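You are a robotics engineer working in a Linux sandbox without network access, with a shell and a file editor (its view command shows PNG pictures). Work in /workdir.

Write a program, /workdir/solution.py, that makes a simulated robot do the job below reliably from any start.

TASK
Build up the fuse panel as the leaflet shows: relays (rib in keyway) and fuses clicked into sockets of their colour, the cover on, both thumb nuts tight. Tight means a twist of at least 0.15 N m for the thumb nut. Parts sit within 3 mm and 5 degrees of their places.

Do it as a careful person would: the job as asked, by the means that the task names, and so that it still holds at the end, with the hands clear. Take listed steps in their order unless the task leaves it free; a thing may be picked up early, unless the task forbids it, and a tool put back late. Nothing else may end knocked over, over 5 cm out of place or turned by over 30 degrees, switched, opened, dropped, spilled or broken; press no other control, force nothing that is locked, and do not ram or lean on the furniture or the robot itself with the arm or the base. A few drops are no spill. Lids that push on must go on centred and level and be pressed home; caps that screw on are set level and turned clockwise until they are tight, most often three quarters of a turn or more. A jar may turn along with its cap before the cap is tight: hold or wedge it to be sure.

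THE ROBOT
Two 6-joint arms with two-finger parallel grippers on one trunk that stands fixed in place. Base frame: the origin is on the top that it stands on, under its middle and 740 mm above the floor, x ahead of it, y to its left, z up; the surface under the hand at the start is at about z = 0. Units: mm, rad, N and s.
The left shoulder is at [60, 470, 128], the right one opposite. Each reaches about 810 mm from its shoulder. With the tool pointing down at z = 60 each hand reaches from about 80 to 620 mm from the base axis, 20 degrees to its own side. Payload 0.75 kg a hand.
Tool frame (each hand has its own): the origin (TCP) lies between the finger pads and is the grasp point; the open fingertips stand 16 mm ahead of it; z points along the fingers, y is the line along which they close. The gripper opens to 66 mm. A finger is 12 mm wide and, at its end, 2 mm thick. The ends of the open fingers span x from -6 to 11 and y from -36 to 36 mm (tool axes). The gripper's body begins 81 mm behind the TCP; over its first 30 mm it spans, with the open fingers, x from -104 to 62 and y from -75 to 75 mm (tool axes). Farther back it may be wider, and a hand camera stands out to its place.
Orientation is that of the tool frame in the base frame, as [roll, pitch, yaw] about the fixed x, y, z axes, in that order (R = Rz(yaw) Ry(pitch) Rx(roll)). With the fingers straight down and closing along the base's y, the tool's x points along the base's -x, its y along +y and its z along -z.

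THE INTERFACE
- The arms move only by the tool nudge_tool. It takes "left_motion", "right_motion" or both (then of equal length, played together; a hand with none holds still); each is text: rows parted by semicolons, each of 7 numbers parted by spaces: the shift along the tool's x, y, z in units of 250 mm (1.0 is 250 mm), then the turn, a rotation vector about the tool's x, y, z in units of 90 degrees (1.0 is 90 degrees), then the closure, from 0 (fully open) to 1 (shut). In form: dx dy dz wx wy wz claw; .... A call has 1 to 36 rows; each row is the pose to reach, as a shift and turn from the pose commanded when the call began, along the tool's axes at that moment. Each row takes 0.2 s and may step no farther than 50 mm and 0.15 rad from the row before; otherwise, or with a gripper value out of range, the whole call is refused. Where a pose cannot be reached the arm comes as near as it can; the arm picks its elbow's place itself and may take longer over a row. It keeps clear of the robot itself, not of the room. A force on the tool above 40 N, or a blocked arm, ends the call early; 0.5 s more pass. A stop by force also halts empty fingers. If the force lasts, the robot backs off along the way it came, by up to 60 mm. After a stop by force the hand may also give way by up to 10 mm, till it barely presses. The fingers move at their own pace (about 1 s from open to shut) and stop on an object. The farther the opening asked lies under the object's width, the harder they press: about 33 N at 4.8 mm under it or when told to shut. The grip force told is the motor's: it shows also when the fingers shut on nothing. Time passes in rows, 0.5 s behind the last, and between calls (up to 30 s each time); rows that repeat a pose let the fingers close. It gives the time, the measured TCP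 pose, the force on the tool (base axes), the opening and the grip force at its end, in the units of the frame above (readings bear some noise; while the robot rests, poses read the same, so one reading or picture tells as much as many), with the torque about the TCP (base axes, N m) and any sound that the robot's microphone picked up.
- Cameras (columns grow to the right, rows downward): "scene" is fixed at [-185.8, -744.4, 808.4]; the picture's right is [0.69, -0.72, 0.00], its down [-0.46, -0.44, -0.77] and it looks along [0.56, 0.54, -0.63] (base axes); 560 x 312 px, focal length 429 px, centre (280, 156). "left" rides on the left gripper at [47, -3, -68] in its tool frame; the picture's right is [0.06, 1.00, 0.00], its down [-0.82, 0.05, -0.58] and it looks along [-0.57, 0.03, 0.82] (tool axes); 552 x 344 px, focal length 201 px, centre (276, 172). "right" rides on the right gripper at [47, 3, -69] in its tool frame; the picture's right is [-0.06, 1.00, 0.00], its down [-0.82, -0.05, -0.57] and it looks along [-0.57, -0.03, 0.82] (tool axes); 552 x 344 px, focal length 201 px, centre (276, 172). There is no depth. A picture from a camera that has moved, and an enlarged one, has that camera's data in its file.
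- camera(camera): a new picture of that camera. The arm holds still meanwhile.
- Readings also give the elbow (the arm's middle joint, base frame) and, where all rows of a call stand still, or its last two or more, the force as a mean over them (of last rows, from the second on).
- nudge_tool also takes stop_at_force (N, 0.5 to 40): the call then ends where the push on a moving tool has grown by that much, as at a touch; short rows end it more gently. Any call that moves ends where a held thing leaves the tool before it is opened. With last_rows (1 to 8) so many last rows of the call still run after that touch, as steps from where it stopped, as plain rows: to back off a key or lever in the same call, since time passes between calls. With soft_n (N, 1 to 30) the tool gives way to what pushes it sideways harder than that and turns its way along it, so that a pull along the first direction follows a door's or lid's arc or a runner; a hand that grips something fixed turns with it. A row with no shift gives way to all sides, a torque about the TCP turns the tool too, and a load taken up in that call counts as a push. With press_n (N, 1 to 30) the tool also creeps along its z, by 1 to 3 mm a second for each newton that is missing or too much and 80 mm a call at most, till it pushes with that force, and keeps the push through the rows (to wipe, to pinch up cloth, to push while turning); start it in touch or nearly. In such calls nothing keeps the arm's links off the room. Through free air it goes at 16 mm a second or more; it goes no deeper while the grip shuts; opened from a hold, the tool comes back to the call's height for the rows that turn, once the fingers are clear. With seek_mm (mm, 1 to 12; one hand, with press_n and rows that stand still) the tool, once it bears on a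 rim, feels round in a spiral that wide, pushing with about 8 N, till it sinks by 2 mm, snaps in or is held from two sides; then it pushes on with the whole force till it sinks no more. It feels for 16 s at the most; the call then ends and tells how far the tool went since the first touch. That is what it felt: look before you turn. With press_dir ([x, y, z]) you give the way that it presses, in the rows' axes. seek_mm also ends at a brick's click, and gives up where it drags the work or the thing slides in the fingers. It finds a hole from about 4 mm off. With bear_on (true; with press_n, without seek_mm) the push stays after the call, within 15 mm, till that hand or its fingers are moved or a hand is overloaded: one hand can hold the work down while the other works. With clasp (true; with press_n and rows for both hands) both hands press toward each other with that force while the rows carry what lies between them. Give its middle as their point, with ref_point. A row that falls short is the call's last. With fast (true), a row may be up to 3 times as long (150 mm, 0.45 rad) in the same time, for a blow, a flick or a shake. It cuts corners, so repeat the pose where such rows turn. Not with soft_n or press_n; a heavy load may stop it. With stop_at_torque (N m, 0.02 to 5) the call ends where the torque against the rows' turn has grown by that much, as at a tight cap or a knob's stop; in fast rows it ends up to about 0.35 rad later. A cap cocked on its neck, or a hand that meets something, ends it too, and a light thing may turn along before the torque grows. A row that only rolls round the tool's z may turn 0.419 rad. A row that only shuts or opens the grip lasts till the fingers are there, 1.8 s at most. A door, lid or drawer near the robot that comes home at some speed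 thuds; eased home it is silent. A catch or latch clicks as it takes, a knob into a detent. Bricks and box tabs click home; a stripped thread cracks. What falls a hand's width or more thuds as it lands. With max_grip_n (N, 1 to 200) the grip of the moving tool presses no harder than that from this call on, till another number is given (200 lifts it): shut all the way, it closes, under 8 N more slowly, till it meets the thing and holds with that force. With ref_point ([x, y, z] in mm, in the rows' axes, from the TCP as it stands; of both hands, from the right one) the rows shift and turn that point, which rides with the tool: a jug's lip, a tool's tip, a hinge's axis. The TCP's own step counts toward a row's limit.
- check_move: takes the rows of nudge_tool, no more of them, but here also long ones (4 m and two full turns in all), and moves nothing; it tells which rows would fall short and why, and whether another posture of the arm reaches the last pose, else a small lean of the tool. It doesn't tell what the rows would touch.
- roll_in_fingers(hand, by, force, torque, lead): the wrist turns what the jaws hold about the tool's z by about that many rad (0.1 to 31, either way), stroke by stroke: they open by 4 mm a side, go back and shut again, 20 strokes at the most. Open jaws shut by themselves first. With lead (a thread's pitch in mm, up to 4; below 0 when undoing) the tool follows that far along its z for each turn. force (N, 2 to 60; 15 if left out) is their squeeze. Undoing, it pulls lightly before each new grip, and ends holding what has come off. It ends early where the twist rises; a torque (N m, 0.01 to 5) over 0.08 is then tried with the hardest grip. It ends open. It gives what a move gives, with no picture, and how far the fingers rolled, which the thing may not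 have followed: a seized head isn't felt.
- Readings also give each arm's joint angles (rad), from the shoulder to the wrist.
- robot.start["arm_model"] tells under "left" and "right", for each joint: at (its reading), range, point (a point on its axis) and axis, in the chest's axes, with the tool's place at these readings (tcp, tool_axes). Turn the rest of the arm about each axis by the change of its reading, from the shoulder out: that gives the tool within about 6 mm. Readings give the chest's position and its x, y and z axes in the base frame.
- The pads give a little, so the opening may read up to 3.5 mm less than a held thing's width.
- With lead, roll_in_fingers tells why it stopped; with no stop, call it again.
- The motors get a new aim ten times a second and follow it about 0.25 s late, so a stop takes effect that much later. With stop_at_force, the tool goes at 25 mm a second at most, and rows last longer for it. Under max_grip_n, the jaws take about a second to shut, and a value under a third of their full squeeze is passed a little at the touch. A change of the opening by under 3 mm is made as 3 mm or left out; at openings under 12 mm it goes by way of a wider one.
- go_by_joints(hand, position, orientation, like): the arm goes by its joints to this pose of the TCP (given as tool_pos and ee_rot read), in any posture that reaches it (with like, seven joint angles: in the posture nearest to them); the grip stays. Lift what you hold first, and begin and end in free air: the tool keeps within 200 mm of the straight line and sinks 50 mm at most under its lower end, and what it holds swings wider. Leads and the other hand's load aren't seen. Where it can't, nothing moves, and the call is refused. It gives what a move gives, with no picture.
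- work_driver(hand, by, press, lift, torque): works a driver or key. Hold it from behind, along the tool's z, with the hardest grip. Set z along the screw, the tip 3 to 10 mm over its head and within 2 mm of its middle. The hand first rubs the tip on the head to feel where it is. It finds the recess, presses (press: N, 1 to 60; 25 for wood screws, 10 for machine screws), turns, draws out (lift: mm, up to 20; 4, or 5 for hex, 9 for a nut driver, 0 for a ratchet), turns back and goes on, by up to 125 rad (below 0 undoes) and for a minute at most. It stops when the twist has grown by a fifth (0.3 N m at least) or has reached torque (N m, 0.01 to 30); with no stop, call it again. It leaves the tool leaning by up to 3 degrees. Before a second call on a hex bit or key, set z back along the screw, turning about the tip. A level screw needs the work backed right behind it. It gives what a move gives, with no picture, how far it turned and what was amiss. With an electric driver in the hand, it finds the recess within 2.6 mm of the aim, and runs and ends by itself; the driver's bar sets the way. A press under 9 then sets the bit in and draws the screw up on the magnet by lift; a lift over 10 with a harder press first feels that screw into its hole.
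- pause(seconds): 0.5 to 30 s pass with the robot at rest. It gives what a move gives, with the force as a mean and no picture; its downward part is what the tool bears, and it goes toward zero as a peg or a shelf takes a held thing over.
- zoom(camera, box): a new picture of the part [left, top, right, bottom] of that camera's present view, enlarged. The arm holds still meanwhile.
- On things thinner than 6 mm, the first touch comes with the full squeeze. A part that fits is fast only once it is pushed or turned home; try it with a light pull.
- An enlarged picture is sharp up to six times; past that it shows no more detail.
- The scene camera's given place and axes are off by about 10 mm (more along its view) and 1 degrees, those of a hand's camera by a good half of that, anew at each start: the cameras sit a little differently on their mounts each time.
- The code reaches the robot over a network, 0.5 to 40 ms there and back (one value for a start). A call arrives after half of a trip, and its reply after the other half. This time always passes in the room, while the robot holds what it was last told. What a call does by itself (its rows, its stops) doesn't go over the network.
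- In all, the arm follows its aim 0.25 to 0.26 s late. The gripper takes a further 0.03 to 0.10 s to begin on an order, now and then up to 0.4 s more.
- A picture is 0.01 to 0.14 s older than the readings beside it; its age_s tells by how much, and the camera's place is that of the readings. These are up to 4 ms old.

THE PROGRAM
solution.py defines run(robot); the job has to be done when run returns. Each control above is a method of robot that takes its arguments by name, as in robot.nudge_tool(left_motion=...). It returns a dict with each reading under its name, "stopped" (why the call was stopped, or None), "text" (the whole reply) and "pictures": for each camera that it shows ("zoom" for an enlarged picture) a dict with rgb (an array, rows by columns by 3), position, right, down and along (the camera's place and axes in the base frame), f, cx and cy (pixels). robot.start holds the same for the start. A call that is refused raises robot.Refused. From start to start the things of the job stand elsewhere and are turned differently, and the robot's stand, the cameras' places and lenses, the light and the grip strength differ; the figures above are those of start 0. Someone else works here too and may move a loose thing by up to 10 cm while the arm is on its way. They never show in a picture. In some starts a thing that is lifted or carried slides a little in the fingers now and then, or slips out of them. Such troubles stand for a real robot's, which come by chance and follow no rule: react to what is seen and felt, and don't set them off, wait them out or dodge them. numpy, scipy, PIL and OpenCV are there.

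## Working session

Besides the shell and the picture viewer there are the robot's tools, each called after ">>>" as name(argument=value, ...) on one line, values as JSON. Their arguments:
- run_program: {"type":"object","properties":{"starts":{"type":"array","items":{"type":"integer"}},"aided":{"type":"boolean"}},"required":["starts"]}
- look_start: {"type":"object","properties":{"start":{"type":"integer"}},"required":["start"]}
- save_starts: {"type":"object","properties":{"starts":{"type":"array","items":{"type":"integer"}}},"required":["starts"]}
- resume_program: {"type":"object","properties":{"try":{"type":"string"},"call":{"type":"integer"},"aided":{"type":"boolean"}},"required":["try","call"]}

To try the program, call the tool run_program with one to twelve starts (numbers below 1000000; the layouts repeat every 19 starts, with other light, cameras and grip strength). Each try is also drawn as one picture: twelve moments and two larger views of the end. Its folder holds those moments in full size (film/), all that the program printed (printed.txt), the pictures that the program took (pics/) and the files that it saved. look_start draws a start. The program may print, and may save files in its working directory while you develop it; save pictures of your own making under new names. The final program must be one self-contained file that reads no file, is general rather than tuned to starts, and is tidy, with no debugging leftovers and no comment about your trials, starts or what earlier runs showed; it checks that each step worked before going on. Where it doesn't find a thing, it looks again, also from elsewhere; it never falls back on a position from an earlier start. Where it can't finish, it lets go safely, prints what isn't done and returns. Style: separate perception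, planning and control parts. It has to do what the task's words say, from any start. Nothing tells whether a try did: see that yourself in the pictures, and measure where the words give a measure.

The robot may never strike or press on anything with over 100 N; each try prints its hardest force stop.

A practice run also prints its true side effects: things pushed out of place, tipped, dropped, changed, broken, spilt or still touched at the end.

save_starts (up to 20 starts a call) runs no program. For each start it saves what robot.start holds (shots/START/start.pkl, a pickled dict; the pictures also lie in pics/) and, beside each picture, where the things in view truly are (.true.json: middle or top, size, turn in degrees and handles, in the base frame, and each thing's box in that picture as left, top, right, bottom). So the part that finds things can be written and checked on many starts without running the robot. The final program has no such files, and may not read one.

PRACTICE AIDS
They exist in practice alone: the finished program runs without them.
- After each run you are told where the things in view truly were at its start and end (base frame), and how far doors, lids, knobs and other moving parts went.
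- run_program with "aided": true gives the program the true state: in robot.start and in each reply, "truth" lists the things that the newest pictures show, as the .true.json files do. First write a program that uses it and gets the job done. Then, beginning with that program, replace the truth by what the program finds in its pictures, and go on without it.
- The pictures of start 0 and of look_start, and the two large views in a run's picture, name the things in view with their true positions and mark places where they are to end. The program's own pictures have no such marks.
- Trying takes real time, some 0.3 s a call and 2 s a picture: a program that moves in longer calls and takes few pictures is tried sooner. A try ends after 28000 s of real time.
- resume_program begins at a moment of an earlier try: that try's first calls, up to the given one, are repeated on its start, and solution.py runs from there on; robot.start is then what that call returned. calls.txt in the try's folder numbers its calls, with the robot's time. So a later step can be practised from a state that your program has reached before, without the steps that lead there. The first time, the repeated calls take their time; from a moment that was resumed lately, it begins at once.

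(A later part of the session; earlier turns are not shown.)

```bash
cd /workdir; sed -n 331,620p src/4_perception.py
```

```text
    for kind in kinds:
        matcher = Matcher(view, point, colour, kind, 16)
        for R, middle, usual in rests_along(view, point, kind, supports):
            yaws = np.arange(0, kind.period if abs(R[2, 2]) > 0.9 else 2 * np.pi, deg(15))
            best = sorted((matcher.match(frame(rot(Z, yaw) @ R, middle)) for yaw in yaws), key=lambda one: -one[0])
            trust = 1 if usual else 0.92
            found += [(score * trust, trust, Thing(kind, colour, pose)) for score, pose in best[:3 if usual else 1]]
    rated = [(settle_on_edges(view, thing) * trust, thing) for _, trust, thing in sorted(found, key=lambda one: -one[0])[:5]]
    return max(rated, key=lambda one: one[0], default=(0, None))[1]


def find_again(view, thing, leeway=14):
    """The thing as it shows in the view, near where it was and turned much the same."""
    matcher = Matcher(view, thing.place, thing.colour, thing.kind, leeway)
    again = Thing(thing.kind, thing.colour, matcher.match(thing.pose)[1])
    settle_on_edges(view, again)
    return again


def fit_in_hand(views, thing, grip):
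    """The pose in the tool's frame at which a held thing shows, given a guess, and the share of its outline that fits.

    The views are of the same part of the picture; only what they have in common counts, which leaves out the background.
    """
    view = copy.copy(views[-1])
    view.pose = inv(view.tool) @ view.pose
    image = cv2.GaussianBlur(np.min([contrast(one.rgb, thing.colour, 0.6) for one in views], 0), (0, 0), 1.0)
    sight, closing = apply(inv(grip), view.eye), grip[1, :3]
    sight /= norm(sight)
    prior = np.diag([0.02] * 3 + [3000.0] * 3)
    part = thing.kind in (FUSE, RELAY)
    prior[:3, :3] += (100 if part else 4) * np.outer(sight, sight)
    prior[3:, 3:] += -2970 * np.outer(closing, closing) if part else np.eye(3) * 1e5 * (thing.kind is NUT)
    across = grip[:3, :3] @ np.cross(sight, closing)
    fits = []
    for shift, turn in itertools.product((0, 4, -4, 9, -9), deg([0, 12, -12] if part else [0])):
        guess = frame(rot(Y, turn) @ grip[:3, :3], grip[:3, 3] + shift * across)
        fits.append(Fit([(view, image)], silhouette(thing.kind.body), guess, (4, 2, 1, 0.6), prior, 0.2))
        if fits[-1].share > 0.85:
            break
    best = max(fits, key=lambda fit: fit.share - gap(fit.pose, grip)[1] / 5)
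    return best.pose, best.share


def blobs(view, colour, height, table):
    """Patches of a colour that could be things on the table: how good the view of each is, and its point."""
    scale = view.f / (view.eye[2] - height)
    brush = cv2.getStructuringElement(cv2.MORPH_ELLIPSE, (int(scale * (10 if colour == "white" else 6)) | 1,) * 2)
    mask = cv2.morphologyEx(np.uint8(likeness(view.rgb, colour) * view.clear > 0.5), cv2.MORPH_OPEN, brush)
    _, _, stats, centres = cv2.connectedComponentsWithStats(mask)
    for area, uv in zip(stats[1:, cv2.CC_STAT_AREA], centres[1:]):
        point = view.on_level(uv, height)
        area *= (view.depth(point) / view.f) ** 2 * view.depth(point) / norm(point - view.eye)
        if 110 < area < 4000 and cv2.pointPolygonTest(table, point[:2], True) > 12:
            steep = (view.eye[2] - height) / norm(point - view.eye)
            yield steep + view.shows(point, 30) + min(area, 500) / 2000, point


def find_things(views, colour, kinds, table, supports=()):
    """All things of a colour and of the given kinds that the views show within the table's outline."""
    found, misses = [], []
    height = kinds[0].rests[0][1] + 4
    candidates = [(quality, point, view) for view in views for quality, point in blobs(view, colour, height, table)]
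    for _, point, view in sorted(candidates, key=lambda one: -one[0]):
        for _ in range(3):
            rest = view.without([corners for thing in found for corners in thing.hulls(3)])
            spot = rest.spotlight(point, 32, 1.0)
            left = (likeness(spot.rgb, colour) * spot.clear).sum()
            known = any(norm(thing.place - point) < 25 for thing in found)
            if left < (330 if known else 100) or sum(norm(miss - point) < 15 for miss in misses) > 1:
                break
            thing = locate(rest, point, colour, kinds, supports)
            if thing is None or thing.score < 0.45 or any(norm(thing.place - other.place) < 18 for other in found):
                misses.append(point)
                break
            found.append(thing)
    return found


# ---- big things, found by where they cover the table

class Chart:
    """What the views tell of each cell of the table top: whether one saw it bare, and how white it looked."""

    CELL, LOW, HIGH = 3.0, np.array([-60, -800]), np.array([840, 720])

    def __init__(self, views):
        axes = [np.arange(low, high, self.CELL) for low, high in zip(self.LOW, self.HIGH)]
        grid = np.stack(np.meshgrid(*axes, [0], indexing="ij"), -1)[:, :, 0]
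        self.bare, self.white, count = (np.zeros(grid.shape[:2], np.float32) for _ in range(3))
        for view in views:
            uv = view.pixels(grid)
            seen = np.float32(sample(view.clear, uv) * view.holds(uv) * (view.depth(grid) > 30))
            rgb = cv2.blur(view.rgb, (3, 3))
            bare = cv2.morphologyEx(likeness(rgb, "table"), cv2.MORPH_OPEN, np.ones((7, 7)))
            self.bare = np.maximum(self.bare, seen * sample(bare, uv))
            self.white += seen * sample(likeness(rgb, "white"), uv)
            count += seen
        self.white /= np.maximum(count, 1)
        self.seen = count > 0.5

    def cells(self, points):
        """Points as columns and rows for OpenCV."""
        return np.round((points[:, 1::-1] - self.LOW[::-1]) / self.CELL).astype(np.int32)

    def points(self, cells):
        return np.reshape(cells, (-1, 2))[:, ::-1] * self.CELL + self.LOW

    def table(self):
        """The outline of the table top."""
        bare = cv2.morphologyEx(np.uint8(self.bare > 0.6), cv2.MORPH_OPEN, np.ones((5, 5)))
        _, labels, stats, _ = cv2.connectedComponentsWithStats(bare)
        large = stats[:, cv2.CC_STAT_AREA] > 0.2 * stats[1:, cv2.CC_STAT_AREA].max()
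        return np.float32(self.points(cv2.convexHull(cv2.findNonZero(np.uint8(large[labels] * bare)))))

    def search(self, kind, turns):
        """The white thing whose footprint best covers the table, with bare table around it."""
        half, best = int(kind.radius / self.CELL) + 8, (-np.inf, None)
        maps = np.dstack([self.white - self.bare, self.bare])
        maps = cv2.copyMakeBorder(maps, half, half, half, half, cv2.BORDER_CONSTANT)
        offsets = np.stack(np.mgrid[-half:half + 1, -half:half + 1], -1) * self.CELL
        for turn in turns:
            beyond = (abs(offsets @ rot(Z, turn)[:2, :2]) - kind.size[:2] / 2).max(-1)
            inside, around = (beyond < 0) & (beyond > -24), (beyond > 0) & (beyond < 15)
            weights = np.float32(np.dstack([inside / inside.sum(), around / around.sum()]))
            _, score, _, cell = cv2.minMaxLoc(cv2.matchTemplate(maps, weights, cv2.TM_CCORR))
            if score > best[0]:
                best = score, frame(rot(Z, turn), [*self.points(cell)[0], kind.rests[0][1]])
        return Thing(kind, "white", best[1], best[0])

    def explain(self, corners):
        """Strike out the cells under a convex solid."""
        for layer in (self.white, self.seen.view(np.uint8)):
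            cv2.fillConvexPoly(layer, cv2.convexHull(self.cells(corners)), 0)

    def clutter(self, table):
        """Tall boxes over the patches of the table that are covered by something unknown."""
        covered = cv2.fillConvexPoly(np.zeros(self.seen.shape, np.uint8), self.cells(table), 1)
        covered = cv2.morphologyEx(covered * self.seen * (self.bare < 0.3), cv2.MORPH_OPEN, np.ones((11, 11)))
        patches = [self.points(c) for c in cv2.findContours(covered, cv2.RETR_EXTERNAL, cv2.CHAIN_APPROX_SIMPLE)[0]]
        return [Box((*patch.min(0) - 10, 0), (*patch.max(0) + 10, 260)) for patch in patches]


def fit_footprint(views, thing):
    """The pose at which a big thing's outline parts it from the bare table."""
    skin = np.vstack([box.skin(30) for box in thing.boxes()])
    near = [view for view in views if (view.holds(view.pixels(skin)) & (view.depth(skin) > 30)).any()]
    layers = [(view, cv2.GaussianBlur(1 - likeness(view.rgb, "table"), (0, 0), 1.0)) for view in near]
    if not layers:
        return thing.pose
    prior = level_prior(thing.pose, 0.01, 1e-4) + np.diag([0.3, 0.3, 0, 0, 0, 3e4])
    return Fit(layers, silhouette(thing.kind.body, 6), thing.pose, (8, 5, 3), prior, 0.3).pose


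# ---- the panel

def label_outline():
    rows = []
    for socket in SOCKETS:
        a, b = socket.label_half
        for side in (-1, 1):
            rows += [(socket.label + [side * a, u * b, 0], Y, side * X) for u in np.linspace(-0.85, 0.85, 8)]
            rows += [(socket.label + [u * a, side * b, 0], X, side * Y) for u in np.linspace(-0.6, 0.6, 4)]
    return tuple(np.array(column) for column in zip(*rows))


LABEL_OUTLINE = label_outline()


def search_panel(view, guess, span, turns):
    """A rough pose of the panel, from the pattern of its coloured labels within span of the guess."""
    cell, sockets = 2.0, SOCKETS
    half = np.array([160, 160]) + span
    grid = np.stack(np.meshgrid(*[np.arange(-h, h + 1, cell) for h in half], [0], indexing="ij"), -1)[:, :, 0]
    uv = view.pixels(apply(guess, grid))
    flat = sample(view.rgb, uv) * view.holds(uv)[..., None]
    maps = {}
    for colour in {socket.colour for socket in sockets}:
        patch = cv2.blur(likeness(flat, colour), (13, 4))
        maps[colour] = patch - np.maximum(np.roll(patch, 6, 0), np.roll(patch, -6, 0))
    labels, n = np.array([socket.label for socket in sockets]), int(span / cell)
    best, cells = -np.inf, None
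    for turn, scale in itertools.product(turns, (0.85, 0.92, 1.0, 1.08, 1.16)):
        index = np.round((scale * (labels @ rot(Z, turn).T)[:, :2] + half) / cell).astype(int)
        score = sum(maps[s.colour][i - n:i + n + 1, j - n:j + n + 1] for (i, j), s in zip(index, sockets))
        if score.max() > best:
            best, cells = score.max(), index + np.unravel_index(score.argmax(), score.shape) - n
    model, seen = [], []
    for (i, j), socket in zip(cells, sockets):
        window = np.s_[max(i - 4, 0):i + 5, max(j - 6, 0):j + 7]
        patch = maps[socket.colour][window]
        if patch.max() > 0.2:
            weight = np.clip(patch - 0.7 * patch.max(), 0, None)[..., None]
            model.append(socket.label)
            seen.append(view.pixels(apply(guess, (weight * grid[window]).sum((0, 1)) / weight.sum())))
    if len(model) < 6:
        return None
    model, seen = np.array(model), np.array(seen)
    size = view.depth(guess[:3, 3]) / view.f

    def miss(v):
        off = (view.pixels(apply(guess @ twist(v), model)) - seen) * size
        return np.r_[off.ravel(), v * [0.005, 0.005, 0.1, 15, 15, 3]]

    start = np.r_[(cells * cell - half - labels[:, :2]).mean(0), 0, 0, 0, 0]
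    return guess @ twist(least_squares(miss, start, loss="soft_l1").x)


def fit_labels(views, guess, reaches, prior=np.eye(6) * 1e-4):
    layers = [(view, np.minimum(2 * view.rgb.max(2) - view.rgb.min(2), 255)) for view in views]
    return Fit(layers, lambda view, pose: LABEL_OUTLINE, guess, reaches, prior, 25)


def fingertip_outline(width):
    """The edges of both fingertips that stand out in the hand camera's picture."""
    upper, lower = np.array([8.16, width / 2 + 0.2, 16.0]), np.array([-2.0, width / 2 + 0.3, 16.07])
    outer, inner = np.array([0.207, 0.421, -1]), np.array([-0.419, 0.133, -1])
    rows = [(upper + 1.75 * Y + back * outer, outer, X) for back in range(2, 19, 2)]
    rows += [(lower + back * inner, inner, -Y) for back in range(2, 19, 2)]
    rows += [(upper + share * (lower - upper), X, -Y) for share in np.linspace(0.2, 0.8, 6)]
    return tuple(np.vstack([column, np.array(column) * [1, -1, 1]]) for column in zip(*rows))


def fit_fingertips(view):
    """Where the tool's frame shows in a view of the open fingers."""
    outline, image = fingertip_outline(view.width), -np.sqrt(view.rgb.mean(2))
    prior = np.diag([0.003] * 3 + [1e4] * 3)
    fits = [Fit([(view, image)], lambda view, pose: outline, view.tool @ frame(p=np.array(shift)), (6, 4, 2, 1, 0.6), prior, 1.0)
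            for shift in [(0, 0, 0), (-6, 0, 8), (6, 0, -8), (-10, 0, 15), (0, 7, 0), (0, -7, 0), (6, 0, 4), (-6, 0, -4)]]
    return max(fits, key=lambda fit: fit.matched)


class Calibration:
    """Solves for both arms' joint offsets and camera mounts, and the panel's place.

    It is fed with fits of the panel's labels and of the fingertips.
    """

    SPREAD = np.r_[[0.04] * 6, [7.0] * 3, [0.012] * 3]
    NOISE = np.diag(np.r_[[0.3] * 3, [0.0015] * 3] ** 2)

    def __init__(self, arms):
        self.arms, self.records = list(arms), []
        self.place, self.has_panel = np.zeros(3), False

    @property
    def panel(self):
        return frame(rot(Z, self.place[2]), [self.place[0], self.place[1], PANEL_HEIGHT])

    def add(self, arm, view, fit, of_panel=True):
        if of_panel and not self.has_panel:
            self.place = np.r_[fit.pose[:2, 3], np.arctan2(fit.pose[1, 0], fit.pose[0, 0])]
            self.has_panel = True
        spread = 8 * np.linalg.inv(fit.information + np.eye(6) * 1e-4) + self.NOISE
        self.records.append((arm, view.read, inv(view.pose) @ fit.pose, np.linalg.inv(spread), of_panel))
        for patience in (3000, 300, 30, 12):
            self.improve(patience)

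    def improve(self, patience):
        """One Gauss-Newton step; records that miss by much more than patience (chi square) count little."""
        state = np.r_[self.place, *[np.r_[arm.offsets, arm.mount_error] for arm in self.arms]]
        prior = np.r_[0, 0, 0, np.tile(self.SPREAD ** -2, len(self.arms))]
        normal, pull = np.diag(prior + 1e-9), prior * state
        for arm, read, seen, information, of_panel in self.records:
            points, axes, tool = arm.chain.links(read + arm.offsets)
            camera = tool @ arm.mount @ twist(arm.mount_error)
            target = self.panel if of_panel else tool
            miss = untwist(inv(camera @ seen) @ target)
            own, R, origin = camera[:3, :3].T, target[:3, :3], target[:3, 3]
            J = np.zeros((len(state), 6))
            first = 3 + 12 * self.arms.index(arm)
            if of_panel:
                J[0, :3], J[1, :3], J[2, 3:] = X, Y, Z
                J[first:first + 6] = -np.c_[np.cross(axes, origin - points), axes]
            J[first + 6:first + 12] = -np.vstack([np.c_[own, 0 * own], np.c_[np.cross(own, origin - camera[:3, 3]), own]])
            J = np.c_[J[:, :3] @ R, J[:, 3:] @ R]
            weight = information / (1 + miss @ information @ miss / patience)
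            normal, pull = normal + J @ weight @ J.T, pull + J @ weight @ miss
        state -= np.linalg.solve(normal, pull)
        self.place = state[:3]
        for k, arm in enumerate(self.arms):
            arm.offsets, arm.mount_error = state[3 + 12 * k:9 + 12 * k], state[9 + 12 * k:15 + 12 * k]
```

```bash
cd /workdir; tail -22 runs/028_start0/log.txt | cut -c1-420; cat runs/026_start0/log.txt | cut -c1-200 | tail -32; ls runs | tail -12; du -sh runs; df -h /workdir | tail -1
```

```text
718 2 [-0.16  0.59  2.04] [-0.4 -1.4 -0.2] [0.07, -0.05, -0.01] 22.2 -2.724 0.005
719 0 [-0.05  0.49  0.22] [-1.7 -0.7  3.6] [-0.03, 0.05, -0.03] 22.2 -2.724 0.006
720 -2 [-0.22  0.38  0.16] [-0.7  0.6  5.7] [-0.14, 0.13, 0.01] 22.2 -2.722 0.004
721    press 6 z 98.9 moved [-0.1  0.  -0.1] F [ 0.  -0.2  4.6] w 22.2
721 pressed [-0.28  0.29  0.07] [ 0.  -0.2  4.6] [-0.01, 0.06, -0.03] 22.2 -2.722 0.0
724 roll [ 0.21 -0.48 -2.48] [-1.6 -2.9  1.1] [0.05, -0.16, 0.08] 22.2 -1.036 0.013
726 roll [ 0.09 -0.72 -2.6 ] [-1.3  1.3  2.4] [0.09, 0.18, 0.04] 22.2 0.665 0.013
728 roll [ 0.29 -0.51 -2.99] [0.9 0.8 1.4] [0.08, 0.06, 0.02] 22.2 2.372 0.006
729    press 9 z 95.7 moved [0. 0. 0.] F [-0.9 -1.5 -8.1] w 22.2
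729 pull [ 0.28 -0.51 -2.99] [-0.9 -1.5 -8.1] [0.03, -0.18, 0.0] 22.2 2.374 -0.002
730    press 0 z 95.7 moved [0. 0. 0.] F [-2.8 -2.9 -0.5] w 22.2
730 relax [ 0.28 -0.51 -2.99] [-2.8 -2.9 -0.5] [0.12, -0.06, 0.0] 22.2 2.374 0.0
732 rolled [-0.36 -1.08 -6.36] [-0.1  1.7 -0.1] [-0.09, 0.03, 0.04] 35.6 2.51 -0.136
732 ['time_s: 1016.8', 'fingers rolled: 15.882', 'strokes: 6'] 1016.8
734 rolled [ 1.64 -1.24 -7.97] [-0.2  0.   0.2] [0.07, -0.01, 0.03] 35.6 2.474 -0.1
734 ['time_s: 1078.1', 'fingers rolled: 15.708', 'strokes: 6'] 1078.1
736    STOP roll_in_fingers the twist at the wrist rose to the torque asked for
736 rolled [ 0.15 -0.1  -9.46] [0.9 0.3 0.1] [-0.02, 0.04, -0.01] 35.6 -0.0 2.374
736 ['time_s: 1112.3', 'fingers rolled: 3.77', 'strokes: 4', 'stopped: the twist at the wrist rose to the torque asked for'] 1112.3
738    STOP roll_in_fingers the twist at the wrist rose to the torque asked for
738 rolled [ 0.45 -1.87 -9.44] [-0.1 -0.2 -0.9] [-0.01, 0.02, -0.01] 35.9 0.535 1.839
738 ['time_s: 1126.0', 'fingers rolled: 0.506', 'strokes: 2', 'stopped: the twist at the wrist rose to the torque asked for'] 1126.0
668   hand 0.86 [0.  1.8 1. ] [-0.1  0.2 -0.3]
669   labels 0 0.00 [0. 0. 0.] [0. 0. 0.]
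678    settle x8 [-0.  -0.3 -0.7] F [ 1.   1.1 -5. ]
678 settled [ 0.   0.3 15.3] [ 0.1 -0.1 -0. ] [ 1.   1.1 -5. ] [0.11, -0.07, 0.05]
680 12 [-0.3  0.4 10.7] [ 0.1  0.  -0. ] [ 0.5  0.5 -0.4] [-0.08, 0.07, -0.02]
681 9 [0.  0.9 9.3] [ 0.2 -0.  -0. ] [ 0.4  1.8 -1.2] [-0.09, 0.05, -0.04]
682 6 [0.5 0.3 4.9] [ 0.  -0.1 -0.1] [0.2 1.9 0.1] [-0.08, 0.02, 0.02]
683 3 [0.6 0.3 1.6] [ 0.2 -0.2 -0. ] [0.  1.5 0.2] [-0.05, 0.07, 0.0]
684 0 [0.  0.4 0.6] [ 0.1 -0.  -0. ] [ 0.9  1.6 -1. ] [-0.09, -0.01, -0.03]
685 -1 [ 0.2  0.3 -1.6] [-0.   0.1  0. ] [ 0.2  1.7 -1.4] [-0.09, 0.05, -0.01]
686    press 8 z 86.4 moved [-0.3  0.2 -1.5] F [-0.5 -0.3  6.2] w 13.6
686 pressed [ 0.5  0.1 -3. ] [ 0.  -0.1  0. ] [-0.5 -0.3  6.2] [0.21, -0.04, 0.0]
688    press 0 z 85.0 moved [-0.  -0.  -0.5] F [-1.4 -1.8 -3.6] w 13.4
019_start7
019_start8
019_start9
020_start0
021_start0
022_start0
023_start0
024_start0
025_start0
026_start0
027_start0
028_start0
1.5G	runs
/dev/vda        252G  3.4G   78G   5% /
```

```bash
cd /workdir; ls runs/026_start0/*.jpg runs/027_start0/*.jpg runs/028_start0/*.jpg | xargs -n1 basename | tr '\n' ' '; cat sh.py; python3 - <<'E'
import cv2,glob,numpy as np
fs=sorted(glob.glob('runs/026_start0/d*.jpg'))[1:3]+sorted(glob.glob('runs/027_start0/d*.jpg'))[-1:]+sorted(glob.glob('runs/028_start0/d*sight*.jpg'))[:1]
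ims=[cv2.resize(cv2.imread(f),(700,436)) for f in fs]; print(fs)
while len(ims)<4: ims.append(ims[0]*0)
cv2.imwrite('tmp/g.png',np.vstack([np.hstack(ims[:2]),np.hstack(ims[2:])]))
E
```

```text
d0668_hand.jpg d0669_sight.jpg d9998_hole.jpg d9999_hole.jpg d0693_hover.jpg d0706_hand.jpg d0707_sight.jpg d0713_above.jpg d0717_on.jpg d0719_rolled.jpg d0721_rolled.jpg d0723_rolled.jpg d0693_hover.jpg d0706_hand.jpg d0707_sight.jpg d0717_above.jpg d0722_on.jpg d0731_turned.jpg d0733_rolled.jpg d0735_rolled.jpg d0737_rolled.jpg d0739_rolled.jpg import sys,glob,cv2
from dev import sheet
run,cols=sys.argv[1],int(sys.argv[2]); pats=sys.argv[3:] or ['']
fs=[f for p in pats for f in sorted(glob.glob(f'/workdir/runs/{int(run):03d}_*/d*{p}*.jpg'))]
ims=[cv2.imread(f) for f in fs]; W=1500//cols
sheet([cv2.resize(i,(W,int(W*i.shape[0]/i.shape[1])),interpolation=cv2.INTER_AREA) if i.shape[1]>W else i for i in ims],cols); print(len(fs),[i.shape for i in ims[:2]])
['runs/026_start0/d0669_sight.jpg', 'runs/026_start0/d9998_hole.jpg', 'runs/027_start0/d0723_rolled.jpg', 'runs/028_start0/d0707_sight.jpg']
```

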